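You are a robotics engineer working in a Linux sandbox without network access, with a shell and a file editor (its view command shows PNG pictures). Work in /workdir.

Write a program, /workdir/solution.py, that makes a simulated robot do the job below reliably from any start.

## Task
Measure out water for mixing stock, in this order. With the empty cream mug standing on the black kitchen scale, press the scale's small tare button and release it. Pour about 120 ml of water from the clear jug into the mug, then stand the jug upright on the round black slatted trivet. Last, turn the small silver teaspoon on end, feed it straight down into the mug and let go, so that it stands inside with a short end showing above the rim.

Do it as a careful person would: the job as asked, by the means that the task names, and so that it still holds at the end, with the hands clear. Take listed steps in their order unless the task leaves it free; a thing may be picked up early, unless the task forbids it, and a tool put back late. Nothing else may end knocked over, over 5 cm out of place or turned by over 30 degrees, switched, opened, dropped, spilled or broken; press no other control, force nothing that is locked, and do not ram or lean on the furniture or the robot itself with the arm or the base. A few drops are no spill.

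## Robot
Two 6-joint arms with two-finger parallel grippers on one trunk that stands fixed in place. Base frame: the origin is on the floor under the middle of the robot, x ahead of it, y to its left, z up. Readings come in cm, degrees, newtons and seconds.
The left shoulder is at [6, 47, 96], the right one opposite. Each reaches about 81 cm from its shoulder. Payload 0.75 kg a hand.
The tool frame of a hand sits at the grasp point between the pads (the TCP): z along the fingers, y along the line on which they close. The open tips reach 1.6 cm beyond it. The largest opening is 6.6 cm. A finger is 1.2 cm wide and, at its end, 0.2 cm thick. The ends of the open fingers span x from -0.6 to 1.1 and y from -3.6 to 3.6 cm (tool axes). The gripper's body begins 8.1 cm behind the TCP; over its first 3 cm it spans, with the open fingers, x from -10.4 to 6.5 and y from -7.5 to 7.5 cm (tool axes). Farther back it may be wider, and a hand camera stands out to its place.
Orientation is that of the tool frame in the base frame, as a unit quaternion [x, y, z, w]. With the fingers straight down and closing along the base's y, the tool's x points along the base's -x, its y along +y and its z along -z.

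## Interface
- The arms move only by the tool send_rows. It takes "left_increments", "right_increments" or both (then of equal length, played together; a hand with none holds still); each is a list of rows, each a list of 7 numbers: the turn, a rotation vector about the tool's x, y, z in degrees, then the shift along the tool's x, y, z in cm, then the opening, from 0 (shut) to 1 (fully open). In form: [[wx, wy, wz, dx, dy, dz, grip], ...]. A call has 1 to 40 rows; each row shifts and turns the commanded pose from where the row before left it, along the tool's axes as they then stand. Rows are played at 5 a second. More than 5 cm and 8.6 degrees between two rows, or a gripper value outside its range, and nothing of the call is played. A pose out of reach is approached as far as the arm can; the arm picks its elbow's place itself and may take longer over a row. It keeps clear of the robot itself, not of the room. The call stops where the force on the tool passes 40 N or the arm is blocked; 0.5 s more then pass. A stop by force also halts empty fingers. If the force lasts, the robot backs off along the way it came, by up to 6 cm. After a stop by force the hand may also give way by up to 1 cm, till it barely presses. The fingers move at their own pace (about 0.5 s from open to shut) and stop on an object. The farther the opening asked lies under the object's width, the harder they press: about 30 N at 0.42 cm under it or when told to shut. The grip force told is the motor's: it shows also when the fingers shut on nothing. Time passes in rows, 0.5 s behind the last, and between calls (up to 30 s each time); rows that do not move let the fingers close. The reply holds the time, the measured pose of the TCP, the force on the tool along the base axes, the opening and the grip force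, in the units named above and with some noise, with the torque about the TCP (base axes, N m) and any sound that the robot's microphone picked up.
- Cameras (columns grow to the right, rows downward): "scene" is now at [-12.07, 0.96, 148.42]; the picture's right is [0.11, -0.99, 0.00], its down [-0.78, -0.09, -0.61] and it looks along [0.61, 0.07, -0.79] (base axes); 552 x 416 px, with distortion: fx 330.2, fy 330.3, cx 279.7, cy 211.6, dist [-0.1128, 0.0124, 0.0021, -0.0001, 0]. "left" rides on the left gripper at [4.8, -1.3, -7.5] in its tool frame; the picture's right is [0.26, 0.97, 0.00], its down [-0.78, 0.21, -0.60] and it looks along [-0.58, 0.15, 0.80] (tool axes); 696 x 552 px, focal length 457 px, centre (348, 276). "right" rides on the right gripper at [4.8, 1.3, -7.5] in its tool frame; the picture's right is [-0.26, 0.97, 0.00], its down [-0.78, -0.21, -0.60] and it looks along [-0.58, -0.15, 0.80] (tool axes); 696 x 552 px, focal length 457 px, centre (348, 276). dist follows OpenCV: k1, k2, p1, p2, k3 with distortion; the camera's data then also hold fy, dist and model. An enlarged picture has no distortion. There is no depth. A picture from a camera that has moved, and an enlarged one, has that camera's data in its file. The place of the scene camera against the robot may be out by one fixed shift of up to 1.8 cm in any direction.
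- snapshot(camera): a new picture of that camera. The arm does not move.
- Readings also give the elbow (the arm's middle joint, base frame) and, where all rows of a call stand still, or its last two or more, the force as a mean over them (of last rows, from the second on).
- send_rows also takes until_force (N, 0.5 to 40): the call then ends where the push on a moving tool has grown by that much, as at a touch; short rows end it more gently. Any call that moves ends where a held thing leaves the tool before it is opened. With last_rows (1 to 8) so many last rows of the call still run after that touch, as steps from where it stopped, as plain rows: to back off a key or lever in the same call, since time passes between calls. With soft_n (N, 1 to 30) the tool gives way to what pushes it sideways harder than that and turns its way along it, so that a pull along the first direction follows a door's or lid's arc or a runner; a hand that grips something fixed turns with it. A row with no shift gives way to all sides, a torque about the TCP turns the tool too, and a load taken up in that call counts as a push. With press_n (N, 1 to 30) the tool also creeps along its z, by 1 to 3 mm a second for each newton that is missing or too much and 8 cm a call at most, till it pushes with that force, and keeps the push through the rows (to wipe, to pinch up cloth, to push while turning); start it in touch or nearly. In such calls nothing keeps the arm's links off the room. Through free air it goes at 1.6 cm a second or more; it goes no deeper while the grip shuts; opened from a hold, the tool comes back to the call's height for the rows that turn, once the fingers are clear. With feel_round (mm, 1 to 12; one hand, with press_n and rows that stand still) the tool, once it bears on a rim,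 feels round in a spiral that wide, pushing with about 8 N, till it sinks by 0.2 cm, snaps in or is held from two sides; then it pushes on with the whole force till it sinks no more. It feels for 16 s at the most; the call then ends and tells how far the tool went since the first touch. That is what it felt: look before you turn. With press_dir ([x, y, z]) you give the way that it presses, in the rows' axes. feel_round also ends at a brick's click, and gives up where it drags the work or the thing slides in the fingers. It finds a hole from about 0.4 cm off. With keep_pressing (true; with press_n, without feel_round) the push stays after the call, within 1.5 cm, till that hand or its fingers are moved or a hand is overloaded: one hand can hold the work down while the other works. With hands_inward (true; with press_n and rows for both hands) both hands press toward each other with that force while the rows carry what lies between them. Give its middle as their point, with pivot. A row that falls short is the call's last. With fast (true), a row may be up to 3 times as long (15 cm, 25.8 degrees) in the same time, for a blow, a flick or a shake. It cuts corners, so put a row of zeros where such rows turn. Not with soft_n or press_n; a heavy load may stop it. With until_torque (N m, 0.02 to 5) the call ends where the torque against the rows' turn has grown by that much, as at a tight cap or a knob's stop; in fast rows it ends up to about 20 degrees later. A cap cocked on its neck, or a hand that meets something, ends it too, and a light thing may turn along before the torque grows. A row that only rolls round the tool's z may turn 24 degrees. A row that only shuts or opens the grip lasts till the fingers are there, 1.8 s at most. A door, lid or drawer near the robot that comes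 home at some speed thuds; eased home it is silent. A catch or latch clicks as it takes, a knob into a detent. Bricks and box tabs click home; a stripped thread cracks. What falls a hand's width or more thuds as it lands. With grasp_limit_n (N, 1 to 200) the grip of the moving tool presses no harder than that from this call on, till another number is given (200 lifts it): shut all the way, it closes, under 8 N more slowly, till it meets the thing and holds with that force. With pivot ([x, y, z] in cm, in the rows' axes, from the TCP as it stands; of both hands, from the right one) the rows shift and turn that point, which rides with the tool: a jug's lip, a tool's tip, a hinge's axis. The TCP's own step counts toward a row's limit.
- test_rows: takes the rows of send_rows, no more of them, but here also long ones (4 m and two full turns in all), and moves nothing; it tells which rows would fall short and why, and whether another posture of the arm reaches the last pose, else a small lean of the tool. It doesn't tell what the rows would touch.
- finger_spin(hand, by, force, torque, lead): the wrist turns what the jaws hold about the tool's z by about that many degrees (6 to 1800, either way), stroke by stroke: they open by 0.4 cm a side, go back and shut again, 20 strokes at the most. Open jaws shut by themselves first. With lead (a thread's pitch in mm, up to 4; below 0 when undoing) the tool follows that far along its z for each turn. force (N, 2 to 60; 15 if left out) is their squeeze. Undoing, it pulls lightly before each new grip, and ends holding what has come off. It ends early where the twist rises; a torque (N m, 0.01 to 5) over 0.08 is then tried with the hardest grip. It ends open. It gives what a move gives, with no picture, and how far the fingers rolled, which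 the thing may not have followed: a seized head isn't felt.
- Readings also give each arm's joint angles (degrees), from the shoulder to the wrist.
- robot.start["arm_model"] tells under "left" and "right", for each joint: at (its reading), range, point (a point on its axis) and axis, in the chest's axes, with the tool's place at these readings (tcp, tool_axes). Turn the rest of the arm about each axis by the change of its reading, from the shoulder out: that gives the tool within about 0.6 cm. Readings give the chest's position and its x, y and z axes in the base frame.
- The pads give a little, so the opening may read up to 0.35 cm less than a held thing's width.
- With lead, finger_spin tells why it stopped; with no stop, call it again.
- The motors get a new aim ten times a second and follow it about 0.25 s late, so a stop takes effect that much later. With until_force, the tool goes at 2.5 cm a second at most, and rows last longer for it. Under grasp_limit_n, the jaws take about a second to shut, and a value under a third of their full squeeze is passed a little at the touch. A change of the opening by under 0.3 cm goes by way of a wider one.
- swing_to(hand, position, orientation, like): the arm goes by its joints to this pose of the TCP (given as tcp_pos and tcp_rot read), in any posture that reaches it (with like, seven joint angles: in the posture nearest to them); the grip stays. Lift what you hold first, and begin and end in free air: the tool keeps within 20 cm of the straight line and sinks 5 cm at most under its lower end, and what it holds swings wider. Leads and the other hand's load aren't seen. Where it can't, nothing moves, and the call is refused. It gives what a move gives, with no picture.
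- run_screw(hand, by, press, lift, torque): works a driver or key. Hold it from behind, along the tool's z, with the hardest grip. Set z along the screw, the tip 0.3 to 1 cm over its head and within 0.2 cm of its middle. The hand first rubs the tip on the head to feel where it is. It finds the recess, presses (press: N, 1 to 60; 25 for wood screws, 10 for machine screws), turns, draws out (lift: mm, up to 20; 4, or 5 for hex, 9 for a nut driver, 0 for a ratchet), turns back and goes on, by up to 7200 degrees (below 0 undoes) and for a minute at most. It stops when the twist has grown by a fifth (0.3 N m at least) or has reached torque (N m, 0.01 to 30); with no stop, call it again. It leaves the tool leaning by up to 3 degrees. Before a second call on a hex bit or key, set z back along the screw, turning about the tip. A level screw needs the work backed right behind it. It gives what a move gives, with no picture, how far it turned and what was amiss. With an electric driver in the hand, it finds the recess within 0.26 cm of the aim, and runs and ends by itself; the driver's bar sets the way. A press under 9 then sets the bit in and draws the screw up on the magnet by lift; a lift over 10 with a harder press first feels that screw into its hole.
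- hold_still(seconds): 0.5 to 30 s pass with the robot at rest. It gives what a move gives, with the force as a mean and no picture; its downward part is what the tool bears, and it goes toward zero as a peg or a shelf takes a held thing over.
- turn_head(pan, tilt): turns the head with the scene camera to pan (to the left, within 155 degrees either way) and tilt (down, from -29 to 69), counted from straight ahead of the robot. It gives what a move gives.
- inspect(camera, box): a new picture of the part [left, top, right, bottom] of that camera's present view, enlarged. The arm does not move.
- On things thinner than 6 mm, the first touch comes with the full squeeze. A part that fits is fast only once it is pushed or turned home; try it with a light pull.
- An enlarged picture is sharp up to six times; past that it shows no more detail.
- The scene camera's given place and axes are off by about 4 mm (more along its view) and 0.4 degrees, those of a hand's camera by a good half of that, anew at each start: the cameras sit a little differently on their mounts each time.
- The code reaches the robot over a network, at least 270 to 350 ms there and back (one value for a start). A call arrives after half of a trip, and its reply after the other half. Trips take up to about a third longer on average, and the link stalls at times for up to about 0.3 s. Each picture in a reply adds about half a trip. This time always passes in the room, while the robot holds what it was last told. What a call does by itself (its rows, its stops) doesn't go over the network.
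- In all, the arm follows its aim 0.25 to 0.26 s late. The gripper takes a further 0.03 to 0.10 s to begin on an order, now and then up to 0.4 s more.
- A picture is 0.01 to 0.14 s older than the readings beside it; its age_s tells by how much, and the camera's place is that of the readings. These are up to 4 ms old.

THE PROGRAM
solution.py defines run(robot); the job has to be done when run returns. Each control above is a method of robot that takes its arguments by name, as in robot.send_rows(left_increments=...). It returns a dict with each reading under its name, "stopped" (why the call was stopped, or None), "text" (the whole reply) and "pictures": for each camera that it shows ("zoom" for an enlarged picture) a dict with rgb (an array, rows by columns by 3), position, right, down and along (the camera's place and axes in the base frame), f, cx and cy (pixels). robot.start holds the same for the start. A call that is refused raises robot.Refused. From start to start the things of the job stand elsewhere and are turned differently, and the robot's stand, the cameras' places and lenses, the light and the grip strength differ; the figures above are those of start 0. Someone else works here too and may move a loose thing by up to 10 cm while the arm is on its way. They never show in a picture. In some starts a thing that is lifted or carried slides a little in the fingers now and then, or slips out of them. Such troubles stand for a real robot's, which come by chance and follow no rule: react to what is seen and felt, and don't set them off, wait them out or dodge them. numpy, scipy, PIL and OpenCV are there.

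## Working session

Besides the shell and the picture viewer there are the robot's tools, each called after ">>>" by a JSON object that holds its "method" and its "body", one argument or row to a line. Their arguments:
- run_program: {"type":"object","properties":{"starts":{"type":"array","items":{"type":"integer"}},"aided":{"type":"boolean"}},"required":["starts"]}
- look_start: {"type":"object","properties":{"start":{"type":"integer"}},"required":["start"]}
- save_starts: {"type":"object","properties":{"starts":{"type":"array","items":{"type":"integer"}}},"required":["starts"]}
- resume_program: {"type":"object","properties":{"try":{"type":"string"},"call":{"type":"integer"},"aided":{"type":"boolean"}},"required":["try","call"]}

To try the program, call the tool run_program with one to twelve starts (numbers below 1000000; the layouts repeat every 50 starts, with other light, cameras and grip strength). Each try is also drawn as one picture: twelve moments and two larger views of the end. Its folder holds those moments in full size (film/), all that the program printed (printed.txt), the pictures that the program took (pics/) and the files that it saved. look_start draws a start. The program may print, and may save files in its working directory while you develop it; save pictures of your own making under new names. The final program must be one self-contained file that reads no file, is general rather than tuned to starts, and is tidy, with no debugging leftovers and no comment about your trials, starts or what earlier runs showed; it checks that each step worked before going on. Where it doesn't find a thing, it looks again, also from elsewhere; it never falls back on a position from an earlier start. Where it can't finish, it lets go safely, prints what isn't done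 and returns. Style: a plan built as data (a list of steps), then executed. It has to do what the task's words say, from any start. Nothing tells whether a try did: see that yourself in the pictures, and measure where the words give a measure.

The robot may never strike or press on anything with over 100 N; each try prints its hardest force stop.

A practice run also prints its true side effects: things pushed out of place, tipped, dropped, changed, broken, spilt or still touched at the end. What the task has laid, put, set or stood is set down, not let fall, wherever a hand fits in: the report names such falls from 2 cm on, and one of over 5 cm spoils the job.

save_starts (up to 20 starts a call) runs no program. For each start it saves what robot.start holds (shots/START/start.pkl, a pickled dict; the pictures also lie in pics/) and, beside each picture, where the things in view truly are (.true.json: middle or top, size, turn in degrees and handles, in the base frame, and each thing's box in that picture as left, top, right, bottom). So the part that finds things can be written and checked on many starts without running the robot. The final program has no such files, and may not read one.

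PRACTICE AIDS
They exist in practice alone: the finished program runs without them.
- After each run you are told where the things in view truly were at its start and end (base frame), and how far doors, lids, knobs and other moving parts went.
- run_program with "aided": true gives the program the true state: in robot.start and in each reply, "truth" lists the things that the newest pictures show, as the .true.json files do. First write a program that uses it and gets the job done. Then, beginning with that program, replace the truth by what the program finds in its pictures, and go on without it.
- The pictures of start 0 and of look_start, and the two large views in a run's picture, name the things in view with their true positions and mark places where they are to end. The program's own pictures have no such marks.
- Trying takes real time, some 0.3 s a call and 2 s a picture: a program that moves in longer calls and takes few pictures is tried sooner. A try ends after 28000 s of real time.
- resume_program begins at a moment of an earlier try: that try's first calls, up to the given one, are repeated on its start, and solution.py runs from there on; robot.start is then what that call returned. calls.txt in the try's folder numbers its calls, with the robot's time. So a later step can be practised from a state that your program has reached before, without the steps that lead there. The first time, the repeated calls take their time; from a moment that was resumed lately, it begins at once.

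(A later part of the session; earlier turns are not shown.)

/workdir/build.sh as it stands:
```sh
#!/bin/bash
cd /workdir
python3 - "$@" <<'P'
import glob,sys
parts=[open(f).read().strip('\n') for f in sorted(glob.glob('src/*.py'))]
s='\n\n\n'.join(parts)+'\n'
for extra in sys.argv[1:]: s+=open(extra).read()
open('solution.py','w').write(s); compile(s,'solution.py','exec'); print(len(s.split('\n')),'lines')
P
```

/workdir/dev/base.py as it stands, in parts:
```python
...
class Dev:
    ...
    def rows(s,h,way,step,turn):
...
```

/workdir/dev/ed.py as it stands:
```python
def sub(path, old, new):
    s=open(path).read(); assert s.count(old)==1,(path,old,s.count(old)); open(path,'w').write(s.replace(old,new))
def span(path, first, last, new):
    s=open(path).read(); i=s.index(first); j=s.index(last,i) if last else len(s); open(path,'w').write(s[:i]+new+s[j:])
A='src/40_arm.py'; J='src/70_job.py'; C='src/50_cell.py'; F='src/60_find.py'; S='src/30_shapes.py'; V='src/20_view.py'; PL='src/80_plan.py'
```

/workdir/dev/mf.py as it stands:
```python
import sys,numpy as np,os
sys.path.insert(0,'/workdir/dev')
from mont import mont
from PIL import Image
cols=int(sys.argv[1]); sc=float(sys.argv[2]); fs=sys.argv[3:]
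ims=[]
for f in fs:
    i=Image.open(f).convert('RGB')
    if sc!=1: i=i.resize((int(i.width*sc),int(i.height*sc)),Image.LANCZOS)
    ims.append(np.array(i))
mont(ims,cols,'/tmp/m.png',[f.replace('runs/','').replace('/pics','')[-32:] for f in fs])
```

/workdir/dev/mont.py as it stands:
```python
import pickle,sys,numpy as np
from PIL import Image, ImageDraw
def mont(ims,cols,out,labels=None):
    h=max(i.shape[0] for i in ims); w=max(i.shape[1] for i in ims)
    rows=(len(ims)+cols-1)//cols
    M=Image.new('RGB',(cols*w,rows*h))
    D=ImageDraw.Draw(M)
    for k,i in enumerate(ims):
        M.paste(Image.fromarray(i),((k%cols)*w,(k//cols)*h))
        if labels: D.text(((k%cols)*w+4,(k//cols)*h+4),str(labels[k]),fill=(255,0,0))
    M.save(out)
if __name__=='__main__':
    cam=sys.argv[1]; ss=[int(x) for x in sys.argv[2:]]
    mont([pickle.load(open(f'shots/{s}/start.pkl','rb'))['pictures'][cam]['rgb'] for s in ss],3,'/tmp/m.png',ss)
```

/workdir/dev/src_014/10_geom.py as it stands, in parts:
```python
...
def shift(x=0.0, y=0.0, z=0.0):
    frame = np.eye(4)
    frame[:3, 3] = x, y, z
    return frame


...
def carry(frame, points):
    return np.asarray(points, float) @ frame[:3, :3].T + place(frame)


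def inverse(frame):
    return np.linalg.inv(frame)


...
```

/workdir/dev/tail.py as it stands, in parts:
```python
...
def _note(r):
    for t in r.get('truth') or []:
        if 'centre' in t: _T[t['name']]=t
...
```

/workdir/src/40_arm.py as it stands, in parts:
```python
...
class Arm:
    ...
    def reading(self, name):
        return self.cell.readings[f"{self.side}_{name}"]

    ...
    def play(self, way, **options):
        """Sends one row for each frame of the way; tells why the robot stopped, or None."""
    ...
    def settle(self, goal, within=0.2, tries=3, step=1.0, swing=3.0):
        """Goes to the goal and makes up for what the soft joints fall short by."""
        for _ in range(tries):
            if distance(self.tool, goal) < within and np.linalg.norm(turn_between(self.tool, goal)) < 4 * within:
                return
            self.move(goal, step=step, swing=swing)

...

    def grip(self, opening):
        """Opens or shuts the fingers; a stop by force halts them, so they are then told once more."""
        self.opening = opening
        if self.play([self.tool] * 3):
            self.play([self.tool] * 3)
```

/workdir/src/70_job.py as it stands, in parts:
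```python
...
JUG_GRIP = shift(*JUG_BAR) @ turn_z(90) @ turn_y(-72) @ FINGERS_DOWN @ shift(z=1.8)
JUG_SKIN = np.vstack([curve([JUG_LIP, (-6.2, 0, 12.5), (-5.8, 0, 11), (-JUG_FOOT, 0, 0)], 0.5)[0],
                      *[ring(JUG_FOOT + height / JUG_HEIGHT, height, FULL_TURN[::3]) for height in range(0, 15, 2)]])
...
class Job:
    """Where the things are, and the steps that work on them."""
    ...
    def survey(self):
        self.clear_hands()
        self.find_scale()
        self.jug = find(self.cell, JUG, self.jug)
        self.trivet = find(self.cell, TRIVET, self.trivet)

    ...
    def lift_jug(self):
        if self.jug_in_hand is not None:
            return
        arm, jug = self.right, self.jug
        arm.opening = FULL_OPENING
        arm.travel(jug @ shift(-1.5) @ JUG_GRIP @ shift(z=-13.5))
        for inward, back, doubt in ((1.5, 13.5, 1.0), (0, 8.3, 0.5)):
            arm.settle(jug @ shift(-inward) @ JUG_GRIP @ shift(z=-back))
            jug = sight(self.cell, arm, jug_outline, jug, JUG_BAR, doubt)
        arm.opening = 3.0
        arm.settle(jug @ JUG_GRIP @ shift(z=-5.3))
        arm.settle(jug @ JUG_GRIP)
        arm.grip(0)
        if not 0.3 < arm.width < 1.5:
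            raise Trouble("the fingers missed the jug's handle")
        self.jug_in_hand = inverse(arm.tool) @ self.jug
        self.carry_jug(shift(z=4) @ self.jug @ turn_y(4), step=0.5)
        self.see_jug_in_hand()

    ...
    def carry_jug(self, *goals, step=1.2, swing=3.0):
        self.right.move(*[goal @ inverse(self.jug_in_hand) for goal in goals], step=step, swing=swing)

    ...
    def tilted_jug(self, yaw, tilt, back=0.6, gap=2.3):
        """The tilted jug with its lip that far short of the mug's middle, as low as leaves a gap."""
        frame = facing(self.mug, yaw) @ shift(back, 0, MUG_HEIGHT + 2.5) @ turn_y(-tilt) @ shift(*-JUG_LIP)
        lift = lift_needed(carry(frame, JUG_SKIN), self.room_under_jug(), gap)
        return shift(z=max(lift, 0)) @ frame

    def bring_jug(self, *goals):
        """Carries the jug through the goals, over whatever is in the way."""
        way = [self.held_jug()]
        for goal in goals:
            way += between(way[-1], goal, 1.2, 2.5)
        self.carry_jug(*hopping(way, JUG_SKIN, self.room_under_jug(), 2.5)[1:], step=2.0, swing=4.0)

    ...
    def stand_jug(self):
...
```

```bash
cd /workdir && cat > /tmp/e.py <<'E'
exec(open('dev/ed.py').read())
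span(A,"    def grip(self, opening):",None,'''    def grip(self, opening, newtons=200):
        """Opens or shuts the fingers; a stop by force halts them, so they are then told once more."""
        self.opening = opening
        if self.play([self.tool] * 3, grasp_limit_n=newtons):
            self.play([self.tool] * 3)
''')
sub(J,'''        arm.settle(jug @ JUG_GRIP)
        arm.grip(0)
''','''        arm.settle(jug @ JUG_GRIP)
        arm.grip(0, JUG_SQUEEZE)
''')
sub(J,"JUG_SKIN = ","JUG_SQUEEZE = 18  # newtons; a light squeeze does not jerk the water if the handle shifts in the fingers\nJUG_SKIN = ")
E
python3 /tmp/e.py; cat > dev/exp.py <<'E'

def run(robot):
    j=Job(robot); _state['cell']=j.cell; _note(robot.start)
    def tell(tag):
        r=robot.inspect(camera='scene',box=[220,90,440,255])
        t=[t for t in r.get('truth',[]) if t['name']=='water jug'][0]
        print(tag,j.right.width,j.right.reading('grip_force'),t['centre'][2],t['yaw'],t['tilt'],carry(inverse(j.right.tool),t['centre']))
    j.survey(); j.lift_jug(); tell('lift')
    def st(yaw):
        o=[j.tilted_jug(yaw,t,b,3.5) for t,b in ((0,2),(18,2),(36,0.6))]; return [o[0]@shift(8),*o]
    j.bring_jug(*st(-80)); tell('36')
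    j.carry_jug(*st(-80)[::-1]); tell('back')
    j.stand_jug()
E
./build.sh dev/tail.py dev/exp.py
```

```text
1329 lines
```

>>> {"method": "resume_program", "body": {
  "try": "014_start25",
  "call": 44,
  "aided": true
}}

```text
start 25: the program ran to its end; ended at 174 s after 42 calls; force stops 0; side effects: spilled 6 ml or g; something was spilt; picture: runs/026_start25/film.png
truly, at the start (base frame, cm): kitchen scale tare button middle [27.7, -3.5, 86.9], slid to -0.0 (shut 0.0, open 0.2); water jug middle [36.4, -19.1, 92.2], turned 93.0 degrees; mug middle [38.1, 0.2, 91.5], turned -90.0 degrees; trivet middle [59.5, -14.6, 85.9], turned 82.0 degrees; teaspoon middle [37.7, 21.9, 85.7], turned -22.0 degrees; kitchen scale middle [36.3, 2.0, 85.9], turned -90.0 degrees
truly, at the end (base frame, cm): kitchen scale tare button middle [27.7, -3.5, 86.9], slid to -0.0 (shut 0.0, open 0.2); water jug middle [60.2, -16.3, 94.0], turned -88.0 degrees; mug middle [38.1, 0.2, 91.5], turned -90.0 degrees; trivet middle [59.5, -14.6, 85.9], turned 82.0 degrees; teaspoon middle [37.7, 21.9, 85.7], turned -22.0 degrees; heat knob middle [53.0, 40.8, 88.2], turned to -0.0 degrees (shut 0.0, open -250.0)
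truly, parts that move: kitchen scale tare button slides from 0 (shut) to 2 (open) mm: -0 at the start, -0 to -0 on the way, -0 at the end; heat knob turns from 0 (shut) to -250 (open) degrees: -0 at the start, -0 to -0 on the way, -0 at the end; packet drawer slides from 0 (shut) to 330 (open) mm: 0 at the start, 0 to 0 on the way, 0 at the end
lift 0.51 17.0 93.9 -107.0 4 [ 2.8  7.7 -0.1]
36 0.68 15.2 105.3 -82.0 36 [4.1 7.5 0.4]
back 0.68 17.1 104.3 -80.0 17 [3.9 7.3 0.2]
```

>>> {"method": "resume_program", "body": {
  "try": "024_start25",
  "call": 44,
  "aided": true
}}

```text
start 25: the program ran to its end; ended at 189 s after 45 calls; force stops 0; side effects: spilled 4 ml or g; something was spilt; picture: runs/027_start25/film.png
truly, at the start (base frame, cm): kitchen scale tare button middle [27.7, -3.5, 86.9], slid to -0.0 (shut 0.0, open 0.2); water jug middle [36.4, -19.1, 92.2], turned 93.0 degrees; mug middle [38.1, 0.2, 91.5], turned -90.0 degrees; trivet middle [59.5, -14.6, 85.9], turned 82.0 degrees; teaspoon middle [37.7, 21.9, 85.7], turned -22.0 degrees; kitchen scale middle [36.3, 2.0, 85.9], turned -90.0 degrees
truly, at the end (base frame, cm): kitchen scale tare button middle [27.7, -3.5, 86.9], slid to -0.0 (shut 0.0, open 0.2); water jug middle [59.8, -16.3, 94.0], turned -88.0 degrees; mug middle [38.1, 0.2, 91.5], turned -90.0 degrees; trivet middle [59.5, -14.6, 85.9], turned 82.0 degrees; teaspoon middle [37.7, 21.9, 85.7], turned -22.0 degrees; heat knob middle [53.0, 40.8, 88.2], turned to -0.0 degrees (shut 0.0, open -250.0)
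truly, parts that move: kitchen scale tare button slides from 0 (shut) to 2 (open) mm: -0 at the start, -0 to 2 on the way, -0 at the end; heat knob turns from 0 (shut) to -250 (open) degrees: -0 at the start, -0 to -0 on the way, -0 at the end; packet drawer slides from 0 (shut) to 330 (open) mm: 0 at the start, 0 to 0 on the way, 0 at the end
lift 0.44 15.8 94.2 -109.0 3 [ 2.7  7.6 -0.1]
36 0.51 16.1 105.8 -82.0 36 [ 3.7  7.6 -0.3]
back 0.51 16.0 104.6 -80.0 15 [ 3.6  7.4 -0.4]
```

```bash
cd /workdir && for r in 026 027; do tail -22 runs/${r}_start25/log.txt | grep -v trivet | cut -c1-235; done; ls runs/026_start25/pics | grep zoom.png | tail -8; python3 dev/mf.py 3 0.62 $(ls runs/026_start25/pics/*zoom.png | tail -8 | head -6)
```

```text
[ 21 122.0]   right rows 3 pos [35.05, -29.81, 94.15] F [-5.4, -4.5, 4.0] w 0.51 q [64.2, 4.4, 0.0, 142.9, -89.4, 69.1, 147.0]  
[ 22 124.3]   right rows 7 pos [34.88, -30.31, 96.29] F [3.2, 10.8, -15.0] w 0.51 q [63.9, -1.2, 0.0, 142.9, -87.2, 68.6, 141.1]  
[ 23 124.3] fit#6 jug m=0.71 at [ 35.6 -21.8  87. ] yaw -108 lean 5 moved [0.3 0.1 0.5] [-2.  -4.3 -0.6] ctr [ 35.6 -22.9  94.4] | water jug:[36.0, -22.6, 94.0] yaw -107.0 tilt 4 z [86.0, 101.9]
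[ 23 124.3] fit#7 jug m=0.72 at [ 35.5 -21.8  87.1] yaw -108 lean 5 moved [0.2 0.2 0.6] [-2.4 -4.7 -0.9] ctr [ 35.5 -22.9  94.4] | water jug:[36.0, -22.6, 94.0] yaw -107.0 tilt 4 z [86.0, 101.9]
[ 24 134.7]   right rows 36 pos [41.97, -15.82, 112.44] F [-6.2, -13.4, -9.4] w 0.68 q [60.6, -1.4, 0.0, 108.4, -84.6, 53.6, 71.1]  
[ 25 140.2]   right rows 21 pos [44.29, -23.13, 107.55] F [9.8, 14.7, -5.2] w 0.68 q [44.2, -9.9, 0.0, 126.4, -103.2, 29.7, 118.5]  
[ 26 144.9]   right rows 17 pos [59.79, -24.23, 99.3] F [-13.7, -9.5, -3.3] w 0.71 q [33.4, 21.7, 0.0, 102.7, -113.8, 35.3, 135.4]  
[ 27 144.9] fit#8 jug m=0.29 at [ 58.2 -15.2  89.6] yaw -94 lean 1 moved [-0.5  0.  -0.9] [-0.6 -1.6  0.7] ctr [ 58.2 -16.8  96.9] | water jug:[59.2, -16.4, 96.3] yaw -94.0 tilt 16 z [87.7, 104.9]
[ 27 144.9] fit#9 jug m=0.52 at [ 56.3 -15.   89.9] yaw -97 lean 16 moved [-0.2  0.1 -0.8] [-15.9  -2.   -2.3] ctr [ 58.2 -16.7  96.9] | water jug:[59.2, -16.4, 96.3] yaw -94.0 tilt 16 z [87.7, 104.9]
[ 29 149.6]   right rows 7 pos [60.81, -24.02, 100.48] F [2.1, 2.5, 1.5] w 0.75 q [32.9, 27.0, 0.0, 104.3, -137.6, 50.9, 156.0]  
[ 30 149.6] fit#11 jug m=0.56 at [ 59.3 -15.3  90.2] yaw -94 lean 3 moved [-0.1 -0.1  0.1] [-1.9 -2.   1.7] ctr [ 59.4 -16.7  97.5] | water jug:[60.2, -16.4, 97.2] yaw -88.0 tilt 1 z [89.7, 104.7]
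[ 30 149.6] fit#12 jug m=0.60 at [ 59.1 -15.3  90.3] yaw -91 lean 3 moved [ 0.3 -0.1  0.2] [-2.4 -2.   4.5] ctr [ 59.4 -16.7  97.6] | water jug:[60.2, -16.4, 97.2] yaw -88.0 tilt 1 z [89.7, 104.7]
[ 32 153.3]   right rows 5 pos [60.71, -24.37, 98.02] F [0.1, -0.7, 1.7] w 0.75 q [33.2, 31.2, 0.0, 104.6, -138.7, 56.9, 160.8]  
[ 33 154.9]   right rows 4 pos [60.6, -24.22, 97.15] F [3.7, 0.8, 4.4] w 0.75 q [33.5, 32.7, 0.0, 104.6, -139.3, 58.9, 162.6]  
[ 34 159.8]   right rows 20 pos [60.53, -24.33, 97.1] F [2.4, -1.6, 6.8] w 0.75 q [33.5, 33.0, 0.0, 104.8, -139.6, 59.7, 163.4]  
[ 35 161.4]   right rows 3 pos [60.52, -24.26, 97.04] F [-3.0, -2.8, 4.8] w 3.03 q [33.5, 33.1, 0.0, 104.8, -139.9, 59.7, 164.8]  
[ 36 163.6]   right rows 7 pos [51.75, -23.85, 97.48] F [10.5, 7.6, -9.0] w 3.03 q [41.9, 23.8, 0.0, 121.4, -133.7, 67.6, 165.2]  
[ 37 171.9]   right rows 37 pos [27.56, -45.41, 116.94] F [2.5, 1.4, -7.9] w 3.03 q [3.6, -23.1, 0.0, 91.7, 0.8, 111.5, 4.1]  
[ 38 171.9] fit#14 jug m=0.51 at [ 60.  -15.1  86.8] yaw -87 lean 0 moved [ 0.1 -0.   0. ] [ 0.   0.  -0.9] ctr [ 60.1 -16.8  94. ] | water jug:[60.2, -16.3, 94.0] yaw -88.0 tilt 0 z [86.8, 101.3]
[ 24 137.1]   right rows 3 pos [35.57, -29.73, 94.25] F [-4.0, -4.1, 4.0] w 0.48 q [63.2, 4.6, 0.0, 142.1, -89.7, 68.7, 146.2]  
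[ 25 139.3]   right rows 7 pos [35.38, -30.28, 96.46] F [4.3, 13.5, -13.0] w 0.44 q [62.8, -1.1, 0.0, 142.3, -87.8, 68.0, 140.7]  
[ 26 139.3] fit#6 jug m=0.73 at [ 36.2 -21.6  87.2] yaw -108 lean 4 moved [0.4 0.2 0.5] [-1.8 -3.5 -1.2] ctr [ 36.1 -22.9  94.5] | water jug:[36.5, -22.5, 94.2] yaw -109.0 tilt 3 z [86.4, 101.9]
[ 26 139.3] fit#7 jug m=0.73 at [ 36.2 -21.6  87.2] yaw -109 lean 4 moved [0.3 0.2 0.6] [-2.1 -3.8 -1.7] ctr [ 36.1 -22.9  94.6] | water jug:[36.5, -22.5, 94.2] yaw -109.0 tilt 3 z [86.4, 101.9]
[ 27 149.3]   right rows 36 pos [42.02, -15.67, 112.54] F [-4.7, -15.1, -10.0] w 0.51 q [60.6, -1.1, 0.0, 107.4, -83.3, 53.7, 68.5]  
[ 28 155.4]   right rows 23 pos [44.24, -23.14, 107.49] F [10.8, 14.9, -6.2] w 0.51 q [44.1, -10.1, 0.0, 126.4, -102.7, 29.2, 117.1]  
[ 29 160.1]   right rows 17 pos [59.69, -24.05, 99.62] F [-13.3, -9.4, -3.0] w 0.54 q [33.4, 21.2, 0.0, 102.7, -113.2, 34.4, 133.8]  
[ 30 160.1] fit#8 jug m=0.28 at [ 57.6 -15.   89.9] yaw -93 lean 2 moved [-0.8 -0.  -0.9] [-1.5 -1.1  1.1] ctr [ 57.7 -16.7  97.2] | water jug:[58.4, -16.2, 97.1] yaw -94.0 tilt 15 z [88.4, 105.8]
[ 30 160.1] fit#9 jug m=0.55 at [ 55.9 -14.7  90.6] yaw -96 lean 15 moved [-0.7  0.  -0.5] [-14.7  -1.1  -1.8] ctr [ 57.5 -16.6  97.6] | water jug:[58.4, -16.2, 97.1] yaw -94.0 tilt 15 z [88.4, 105.8]
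[ 32 164.9]   right rows 6 pos [61.44, -23.93, 100.21] F [0.2, 1.5, 2.1] w 0.54 q [32.6, 27.4, 0.0, 102.6, -135.5, 48.3, 151.8]  
[ 33 164.9] fit#11 jug m=0.61 at [ 59.3 -15.3  90.1] yaw -94 lean 3 moved [-0.  -0.1  0.2] [-1.7 -1.9  1.9] ctr [ 59.4 -16.7  97.4] | water jug:[60.1, -16.3, 97.1] yaw -89.0 tilt 1 z [89.6, 104.6]
[ 33 164.9] fit#12 jug m=0.63 at [ 59.2 -15.3  90.1] yaw -92 lean 3 moved [ 0.2 -0.1  0.2] [-1.8 -1.7  3.9] ctr [ 59.4 -16.7  97.4] | water jug:[60.1, -16.3, 97.1] yaw -89.0 tilt 1 z [89.6, 104.6]
[ 35 168.6]   right rows 4 pos [61.19, -24.43, 98.02] F [2.9, 1.6, 1.8] w 0.54 q [32.9, 30.9, 0.0, 103.5, -137.1, 54.4, 157.1]  
[ 36 170.2]   right rows 4 pos [61.06, -24.28, 96.96] F [-5.3, -4.6, 5.3] w 0.54 q [33.3, 32.4, 0.0, 103.5, -137.2, 55.7, 158.7]  
[ 37 175.0]   right rows 20 pos [61.06, -24.25, 96.96] F [-5.9, -5.6, 5.5] w 0.54 q [33.3, 32.5, 0.0, 103.5, -137.2, 56.0, 158.9]  
[ 38 176.7]   right rows 3 pos [61.04, -24.17, 96.95] F [-2.9, -1.7, 3.4] w 2.96 q [33.4, 32.5, 0.0, 103.5, -137.4, 56.0, 160.5]  
[ 39 178.9]   right rows 7 pos [52.28, -23.87, 97.94] F [10.9, 7.4, -8.9] w 2.96 q [41.5, 22.2, 0.0, 120.2, -131.7, 63.6, 160.7]  
[ 40 187.0]   right rows 36 pos [27.59, -45.41, 116.88] F [2.2, 2.3, -7.0] w 2.96 q [3.4, -23.2, 0.0, 91.8, 0.9, 111.2, 4.1]  
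[ 41 187.0] fit#14 jug m=0.53 at [ 59.5 -15.1  86.8] yaw -88 lean 0 moved [-0.  0.  0.] [0. 0. 1.] ctr [ 59.6 -16.8  94. ] | water jug:[59.8, -16.3, 94.0] yaw -88.0 tilt 0 z [86.8, 101.3]
088_zoom.png
090_zoom.png
093_zoom.png
094_zoom.png
096_zoom.png
097_zoom.png
107_zoom.png
108_zoom.png
```

View /tmp/m.png

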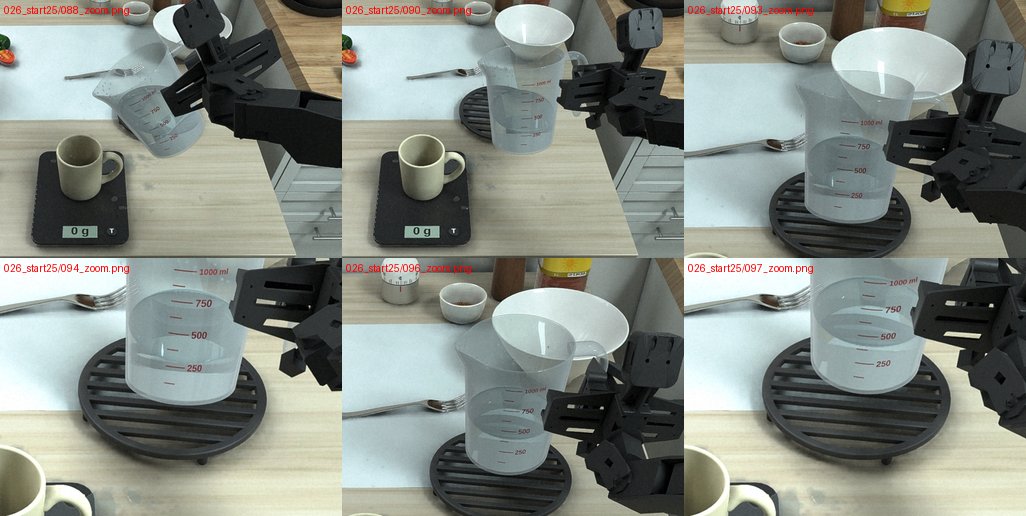

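```bash
cd /workdir && cat > dev/t5.py <<'E'
import re,glob,sys,numpy as np
np.set_printoptions(precision=1,suppress=True)
for d in sorted(glob.glob('runs/01[234]_start*')+glob.glob('runs/024_start*'),key=lambda d:(int(d.split('start')[1]),d)):
    L=open(d+'/log.txt').read().split('\n'); on=False; out=[]; ws=[]; last={}
    for l in L:
        if '=== pour' in l: on=True
        if '=== pick' in l: on=False
        if not on: continue
        m=re.search(r'\[\s*(\d+) .*fit#\d+ jug m=([\d.]+).*moved \[([^]]*)\] \[([^]]*)\]',l)
        if m:
            k=int(m[1]); v=(float(m[2]),np.array(m[3].split(),float),np.array(m[4].split(),float))
            if k not in last or v[0]>last[k][0]+0.05: last[k]=v
        m=re.search(r'right rows.* w ([\d.]+)',l)
        if m and float(m[1])<2.5 and (not ws or abs(ws[-1]-float(m[1]))>0.05): ws.append(float(m[1]))
    print(d[5:],'|',' '.join(f"{v[2][0]:.0f},{v[2][1]:.0f},{v[2][2]:.0f}({np.linalg.norm(v[1]):.1f})" for v in last.values()),'| w',ws)
E
python3 dev/t5.py
```

```text
012_start0 | -4,3,4(1.4) 0,-0,0(0.2) -0,-0,0(0.0) 0,0,-0(0.0) 1,3,-1(1.2) -0,-1,-0(0.1) 0,0,-1(0.1) | w [0.72, 0.66]
012_start1 | 1,-0,-0(0.6) 0,-0,0(0.1) 0,0,0(0.1) 0,-0,0(0.1) -1,1,-0(0.6) 0,0,-0(0.0) | w [0.5]
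012_start2 | -3,-0,1(1.3) 0,0,0(0.1) -0,0,0(0.1) -0,-0,0(0.1) 3,1,-1(1.3) 0,0,1(0.0) | w [0.61]
012_start3 | 1,0,-0(0.7) 1,-0,0(0.1) 0,0,0(0.2) 0,-0,0(0.0) -2,0,0(0.9) 0,0,-1(0.1) | w [0.46]
014_start3 | 2,-0,-1(0.8) 1,-0,1(0.2) 0,0,0(0.1) 0,0,0(0.1) -3,-0,1(0.9) 0,0,-0(0.1) | w [0.44]
012_start4 | -3,1,1(1.9) 0,-0,1(0.1) 0,0,1(0.1) -0,-0,0(0.0) 1,0,-3(1.6) 0,0,1(0.1) | w [0.57, 0.48]
012_start5 | -7,-2,0(1.9) 0,0,0(0.2) -0,0,0(0.1) -0,0,-0(0.1) 2,0,-1(1.2) 0,0,-0(0.1) | w [0.55]
013_start5 | -4,-1,-0(1.2) 0,0,0(0.2) -0,0,0(0.1) -0,0,-0(0.1) -1,0,-3(1.4) 0,0,0(0.0) | w [0.58, 0.41]
012_start6 | 1,-1,-1(0.6) -0,0,0(0.0) 0,0,-0(0.1) 0,-0,-0(0.0) -1,0,1(0.8) 0,0,0(0.1) | w [0.49]
014_start7 | -0,-0,-0(0.2) 0,-0,1(0.1) 0,1,0(0.1) 0,0,0(0.0) -5,1,0(0.8) 0,0,1(0.0) | w [0.49, 0.39]
012_start8 | -2,1,2(0.9) -0,-0,1(0.1) 0,0,0(0.0) 0,-0,-0(0.1) 2,1,-2(1.5) 0,0,-0(0.0) | w [0.62]
012_start9 | -0,-1,-0(0.5) 0,-0,1(0.1) 1,1,0(0.1) -0,0,0(0.1) -1,-0,-0(0.7) 0,0,-0(0.0) | w [0.51]
012_start10 | 2,-0,-2(1.2) 0,-0,1(0.3) 1,0,0(0.3) -0,-0,0(0.1) -3,0,0(1.6) 0,0,0(0.1) | w [0.49]
013_start11 | -1,-2,-2(0.6) 1,0,0(0.1) 0,-0,-0(0.1) 0,0,-0(0.1) -1,0,2(1.1) 0,0,1(0.0) | w [0.42]
013_start12 | -3,-0,0(0.9) 0,-0,0(0.2) -0,0,0(0.1) -0,0,0(0.0) 2,1,-1(0.8) 0,0,0(0.1) | w [0.55, 0.49]
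024_start12 | -3,-1,0(0.9) 0,-0,0(0.3) -0,1,1(0.1) -0,-0,0(0.1) 2,1,-1(0.6) 0,0,-0(0.1) | w [0.61, 0.49]
013_start13 | -2,1,0(1.1) 0,-0,1(0.2) 0,-0,0(0.1) 0,0,0(0.1) -2,0,-0(1.1) 0,0,1(0.0) | w [0.51]
012_start14 | -5,-0,1(1.7) -0,0,0(0.2) -0,-0,0(0.1) -0,-0,0(0.1) 1,1,-2(1.2) -0,-0,-0(0.3) 0,0,-0(0.0) | w [0.41]
013_start15 | 1,-1,-2(1.4) -0,-0,-0(0.1) 0,0,-1(0.1) 0,0,-1(0.2) -5,-1,2(2.4) -1,1,1(0.5) 0,0,-1(0.1) | w [0.33]
013_start16 | -4,0,1(1.3) -0,-0,0(0.2) 0,0,0(0.1) 0,0,0(0.0) 1,0,-1(1.6) -0,-0,-0(0.1) 0,0,0(0.0) | w [0.5]
024_start16 | -8,2,2(2.0) -1,-1,1(0.1) 0,0,1(0.0) -0,0,0(0.0) -1,1,-1(1.7) -0,-0,-1(0.1) 0,0,-0(0.0) | w [0.63, 0.58]
013_start17 | -1,-1,-1(0.6) 0,-0,0(0.2) 0,0,0(0.2) -0,0,0(0.1) -1,-0,0(0.7) 0,0,1(0.1) | w [0.38]
013_start18 | 2,-0,-0(1.2) 1,-0,1(0.1) 0,0,-0(0.2) 0,0,0(0.0) -2,-0,-0(1.2) 0,0,0(0.1) | w [0.49]
013_start19 | 1,0,1(0.8) 0,-0,0(0.2) -0,0,0(0.0) 0,0,0(0.0) -0,0,-0(0.8) 0,0,-0(0.0) | w [0.52]
014_start19 | 1,-0,1(0.8) 0,-0,0(0.1) 0,0,0(0.1) 0,0,0(0.0) -0,0,-0(0.8) 0,0,-0(0.0) | w [0.55]
013_start20 | 2,-1,-0(0.9) 0,-0,0(0.2) 1,0,-0(0.1) 0,0,-0(0.0) -2,0,0(1.0) 0,0,0(0.0) | w [0.5]
024_start20 | 1,-1,-0(0.9) 0,-0,1(0.2) 1,0,1(0.1) 0,0,-0(0.0) -2,0,1(0.9) -0,-0,0(0.1) 0,0,0(0.0) | w [0.5]
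013_start21 | -2,3,2(2.2) 0,0,0(0.3) -0,-0,1(0.2) -0,0,0(0.1) 2,-0,-2(2.6) 0,0,-0(0.4) 0,0,-0(0.1) | w [0.65]
013_start22 | -0,-0,0(0.5) 0,0,0(0.0) -0,0,0(0.0) -0,0,-0(0.0) -2,0,-0(0.6) 0,0,-0(0.0) | w [0.45, 0.39]
014_start23 | -3,-0,2(1.5) -0,0,0(0.1) -0,-0,0(0.0) 0,-0,0(0.1) 3,1,-2(2.0) 0,-0,-0(0.3) 0,0,-0(0.0) | w [0.58]
014_start24 | -1,-2,-1(1.1) 0,-0,-0(0.1) -0,-0,-0(0.0) 0,0,-0(0.1) -0,-0,1(1.4) 0,0,1(0.1) | w [0.41]
014_start25 | -5,0,1(1.2) -3,-0,-0(0.3) -0,0,0(0.2) -0,0,-0(0.0) -1,0,-0(0.4) 0,0,-1(0.1) | w [0.44, 0.37]
024_start25 | -14,1,-2(1.2) 0,-1,1(0.1) -0,-0,1(0.1) 0,0,1(0.2) 1,0,1(0.4) 0,0,-1(0.1) | w [0.44]
014_start26 | 0,0,-0(0.5) -0,-0,0(0.0) 0,0,0(0.1) 0,-0,-0(0.1) -2,1,-1(0.6) 0,0,0(0.1) | w [0.51, 0.44]
014_start27 | -3,-2,-0(1.4) 1,1,-0(0.2) -0,-0,-0(0.1) -0,0,-0(0.1) 1,1,-0(0.9) 0,0,1(0.1) | w [0.56, 0.45]
014_start28 | -2,-1,-1(0.8) 0,-1,0(0.2) 0,0,0(0.1) 0,0,-0(0.2) 0,0,1(0.7) 0,0,1(0.0) | w [0.42]
014_start29 | -1,3,4(2.5) -0,-0,1(0.2) -0,0,1(0.2) 0,-0,0(0.0) 2,2,-2(2.9) 0,-0,-0(0.3) 0,0,0(0.0) | w [0.98]
014_start30 | 0,-0,-1(0.8) -0,0,1(0.0) 0,0,0(0.1) -0,0,0(0.0) -5,0,-0(0.8) 0,0,-1(0.0) | w [0.44, 0.34, 0.29]
014_start31 |  | w []
024_start31 | -1,-1,-2(0.5) 1,-0,0(0.2) -0,0,-0(0.2) 0,0,0(0.1) 0,-0,0(0.8) 0,0,1(0.0) | w [0.43]
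024_start32 | -5,-2,-1(1.1) 0,0,-0(0.2) -0,-0,-1(0.0) -0,-0,-0(0.1) -6,-0,5(1.8) 0,0,1(0.2) 0,0,0(0.1) | w [0.35]
024_start33 | -0,-1,-0(0.7) -0,-0,0(0.2) 0,0,-0(0.1) 0,0,0(0.1) 0,-0,0(0.7) 0,0,1(0.0) | w [0.46]
024_start34 | -4,-1,-0(1.3) -0,0,0(0.1) -0,0,0(0.2) -0,0,0(0.0) -1,1,1(0.8) 0,0,-1(0.0) | w [0.51, 0.43]
024_start35 | 2,-1,1(1.3) -0,1,-0(0.1) 0,1,-0(0.1) 0,0,0(0.1) 2,1,-2(1.7) -0,0,-0(0.2) 0,0,0(0.0) | w [1.02, 0.97]
024_start36 | -0,-2,-3(1.2) 0,-0,0(0.1) -0,0,1(0.3) 0,0,-0(0.1) -1,-2,1(1.7) 0,0,-1(0.0) | w [0.43]
024_start37 | 0,2,1(1.2) 0,0,1(0.1) -0,0,1(0.1) 0,1,0(0.0) -1,-0,1(1.8) -0,-0,0(0.1) 0,0,0(0.1) | w [0.93, 0.87]
012_start38 | 0,1,-0(0.2) -0,0,0(0.1) -0,-0,1(0.1) 0,0,0(0.0) 0,0,0(1.0) 0,-0,-0(0.2) 0,0,-0(0.0) | w [0.57]
024_start39 | -2,-1,-1(1.1) -0,-0,1(0.1) 0,0,-0(0.2) -0,-0,0(0.0) -4,-0,2(1.6) -1,0,1(0.2) 0,0,1(0.0) | w [0.44]
```

```bash
cd /workdir && ls runs/018_start25/film runs/026_start25/film | tr '\n' ' '; sed -n 58,90p runs/018_start25/calls.txt | tr '\n' ';'; echo; sed -n 64,75p runs/026_start25/calls.txt | tr '\n' ';'; sed -n '/pick up the tea/,$p' runs/024_start36/log.txt | grep -v 'fit#.* mug\|weigh\|panel' | sed 's/ q \[[^]]*\]//; s/ F \[[^]]*\]//' | cut -c1-215 | tail -62 | grep -v "rows 1 "
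```

```text
runs/018_start25/film: 00_115s.png 01_115s.png 02_121s.png 03_121s.png 04_121s.png 05_128s.png 06_128s.png 07_135s.png 08_135s.png 09_135s.png 10_137s.png 11_137s.png  runs/026_start25/film: 00_89s.png 01_91s.png 02_96s.png 03_107s.png 04_113s.png 05_120s.png 06_126s.png 07_135s.png 08_145s.png 09_161s.png 10_172s.png 11_174s.png 58 113.4 s inspect;59 114.7 s inspect;60 115.6 s inspect;61 120.1 s send_rows;62 121.2 s send_rows;63 121.5 s inspect;64 122.7 s send_rows;65 123.0 s inspect;66 124.3 s send_rows;67 124.6 s inspect;68 125.8 s send_rows;69 126.1 s inspect;70 127.3 s send_rows;71 127.7 s inspect;72 129.1 s send_rows;73 129.4 s inspect;74 130.6 s send_rows;75 130.9 s inspect;76 132.2 s send_rows;77 132.5 s inspect;78 133.7 s send_rows;79 134.0 s inspect;80 135.2 s send_rows;81 135.5 s inspect;82 136.7 s send_rows;83 137.0 s inspect;
64 119.5 s send_rows;65 122.0 s send_rows;66 124.3 s send_rows;67 124.7 s inspect;68 126.5 s inspect;69 134.7 s send_rows;70 135.0 s inspect;71 140.2 s send_rows;72 140.5 s inspect;73 144.9 s send_rows;74 145.3 s inspect;75 146.8 s inspect;[226 333.7] fit#52 spoon m=0.50 at [ 39.7   4.6 105.8] yaw 30 lean 89 moved [ 0.  -0.  -0.1] [ 0.2 -1.5  0.1] ctr [ 40.4   4.7 105.8] | teaspoon:[39.5, 4.3, 108.4] yaw 179.0 tilt 82 z [101.4, 115.4]
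[226 333.7] fit#53 spoon m=0.51 at [ 41.6   4.8 106. ] yaw 59 lean 91 moved [ 0.6 -0.   0.1] [-0.5  1.  -0.4] ctr [ 40.9   4.7 106. ] | teaspoon:[39.5, 4.3, 108.4] yaw 179.0 tilt 82 z [101.4, 115.4]
[227 337.2]   left rows 4 pos [37.68, 3.57, 108.74] w 0.19  
[229 339.4]   left rows 4 pos [37.28, 3.6, 106.38] w 0.19  
[231 341.7]   left rows 4 pos [37.25, 3.6, 103.88] w 0.19  
[233 344.2]   left rows 5 pos [37.29, 3.71, 100.72] w 0.19  
[252 358.8] TROUBLE the teaspoon does not reach the bottom of the mug
[252 358.8] === pick up the teaspoon
[252 358.8] === stand the teaspoon in the mug
[253 363.4]   left rows 16 pos [37.42, 3.74, 111.63] w 0.19  
[256 364.5] fit#55 spoon m=0.47 at [ 39.3   4.7 106. ] yaw 178 lean 90 moved [-0.4  0.  -0.2] [-0.  -0.1  0.4] ctr [ 40.    4.8 106. ] | teaspoon:[39.0, 4.4, 108.6] yaw -176.0 tilt 82 z [101.6, 115.6]
[256 364.5] fit#56 spoon m=0.48 at [ 41.2   4.9 106.2] yaw 172 lean 89 moved [0.2 0.1 0.1] [-0.8 -0.3 -0.5] ctr [ 40.5   4.8 106.2] | teaspoon:[39.0, 4.4, 108.6] yaw -176.0 tilt 82 z [101.6, 115.6]
[257 368.3]   left rows 5 pos [36.97, 3.49, 107.67] w 0.19  
[259 370.1]   left rows 2 pos [37.0, 3.71, 106.31] w 0.19  
[261 372.2]   left rows 4 pos [37.18, 3.6, 103.86] w 0.19  
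[263 374.6]   left rows 5 pos [37.05, 3.74, 100.64] w 0.19  
[282 388.9] TROUBLE the teaspoon does not reach the bottom of the mug
[282 388.9] === pick up the teaspoon
[282 388.9] === stand the teaspoon in the mug
[283 393.5]   left rows 16 pos [37.11, 3.72, 111.45] w 0.19  
[286 394.5] fit#58 spoon m=0.57 at [ 39.5   4.7 106.8] yaw -176 lean 95 moved [0.  0.1 0.4] [0.3 4.9 0.2] ctr [ 40.2   4.7 106.7] | teaspoon:[39.2, 4.4, 108.6] yaw -176.0 tilt 83 z [101.6, 115.6]
[286 394.5] fit#59 spoon m=0.49 at [ 41.7   4.9 106.7] yaw 171 lean 89 moved [0.6 0.1 0.4] [-0.5 -1.1 -0.5] ctr [ 41.    4.8 106.7] | teaspoon:[39.2, 4.4, 108.6] yaw -176.0 tilt 83 z [101.6, 115.6]
[287 397.7]   left rows 2 pos [37.08, 3.57, 110.01] w 0.19  
[289 397.7] fit#61 spoon m=0.52 at [ 39.4   4.6 106.2] yaw -179 lean 91 moved [-0.1 -0.   0. ] [-0.1  1.   0.2] ctr [ 40.1   4.7 106.2] | teaspoon:[39.4, 4.3, 107.8] yaw 180.0 tilt 88 z [100.8, 114.8]
[289 397.7] fit#62 spoon m=0.48 at [ 41.3   4.8 106.4] yaw 167 lean 89 moved [0.4 0.  0.2] [ 0.  -0.6 -0.4] ctr [ 40.6   4.7 106.4] | teaspoon:[39.4, 4.3, 107.8] yaw 180.0 tilt 88 z [100.8, 114.8]
[290 401.4]   left rows 5 pos [37.13, 3.43, 107.1] w 0.19  
[292 403.5]   left rows 3 pos [37.24, 3.48, 105.46] w 0.19  
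[294 405.7]   left rows 4 pos [37.32, 3.6, 103.15] w 0.19  
[296 408.0]   left rows 5 pos [37.39, 3.53, 99.86] w 0.19  
[312 421.2]   left rows 3 pos [37.14, 3.64, 96.88] w 2.97  
[313 422.7]   left rows 3 pos [37.2, 3.67, 97.84] w 2.97  
[314 425.0]   left rows 7 pos [36.87, 12.34, 101.35] w 2.97  
[315 432.8]   left rows 35 pos [27.56, 45.55, 116.68] w 2.97  
[315 432.8] === confirm that the teaspoon is in the mug
```

```bash
cd /workdir && d=runs/024_start36; python3 dev/mf.py 3 0.62 $d/fit038*.jpg $d/fit039*.jpg $d/fit044*.jpg $d/fit046*.jpg $d/fit049*.jpg $d/fit061*.jpg
```

```text
(no output)
```

View /tmp/m.png

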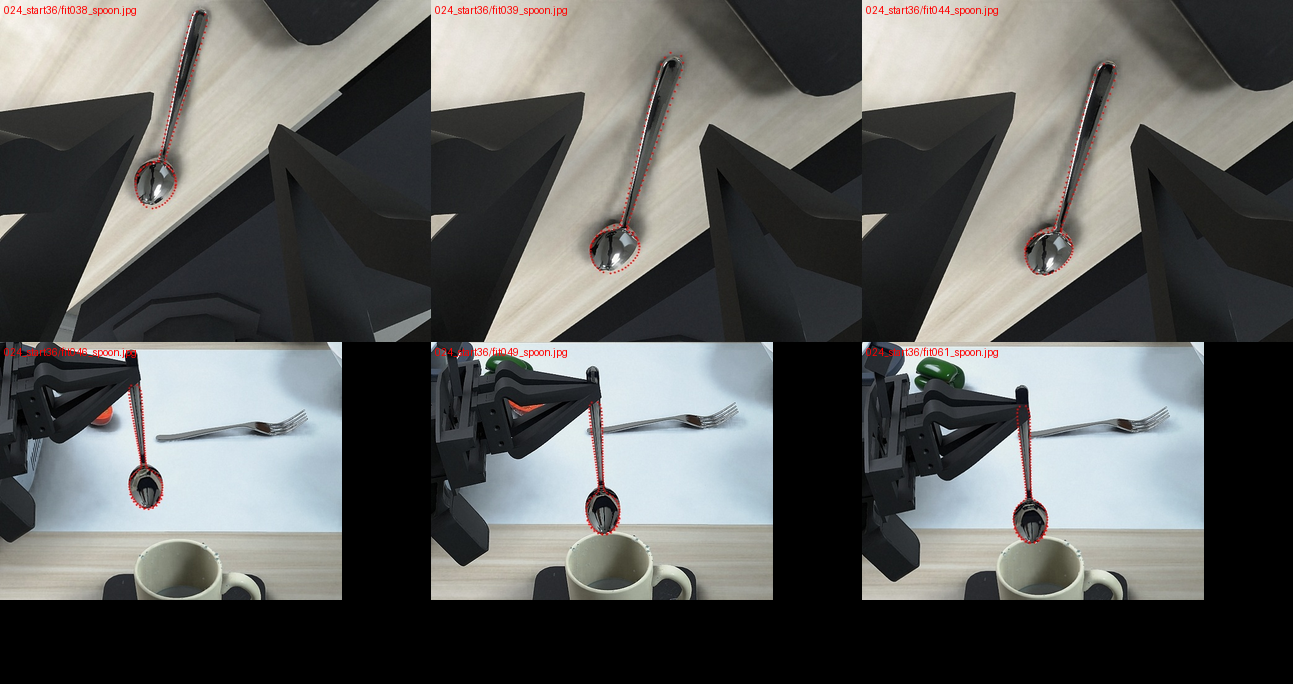

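```bash
cd /workdir; ls; ls src dev; wc -l src/*; cat build.sh
```

```text
build.sh
dev
pics
runs
shots
solution.py
src
start0
dev:
L.py
base.py
collect.py
devlib.py
ds.py
ed.py
exp.py
false.py
kin.py
lay.py
mf.py
mkexp.py
mont.py
moved0.py
moves.py
ocr.py
slosh.py
src_013
src_014
state.py
sum.sh
t1.py
t2.py
t3.py
t4.py
t5.py
tab.py
tail.py
util.py

src:
00_head.py
10_geom.py
20_view.py
30_shapes.py
40_arm.py
50_cell.py
60_find.py
70_job.py
80_plan.py
   18 src/00_head.py
   72 src/10_geom.py
  153 src/20_view.py
  131 src/30_shapes.py
  201 src/40_arm.py
   43 src/50_cell.py
  146 src/60_find.py
  437 src/70_job.py
   48 src/80_plan.py
 1249 total
#!/bin/bash
cd /workdir
python3 - "$@" <<'P'
import glob,sys
parts=[open(f).read().strip('\n') for f in sorted(glob.glob('src/*.py'))]
s='\n\n\n'.join(parts)+'\n'
for extra in sys.argv[1:]: s+=open(extra).read()
open('solution.py','w').write(s); compile(s,'solution.py','exec'); print(len(s.split('\n')),'lines')
P
```

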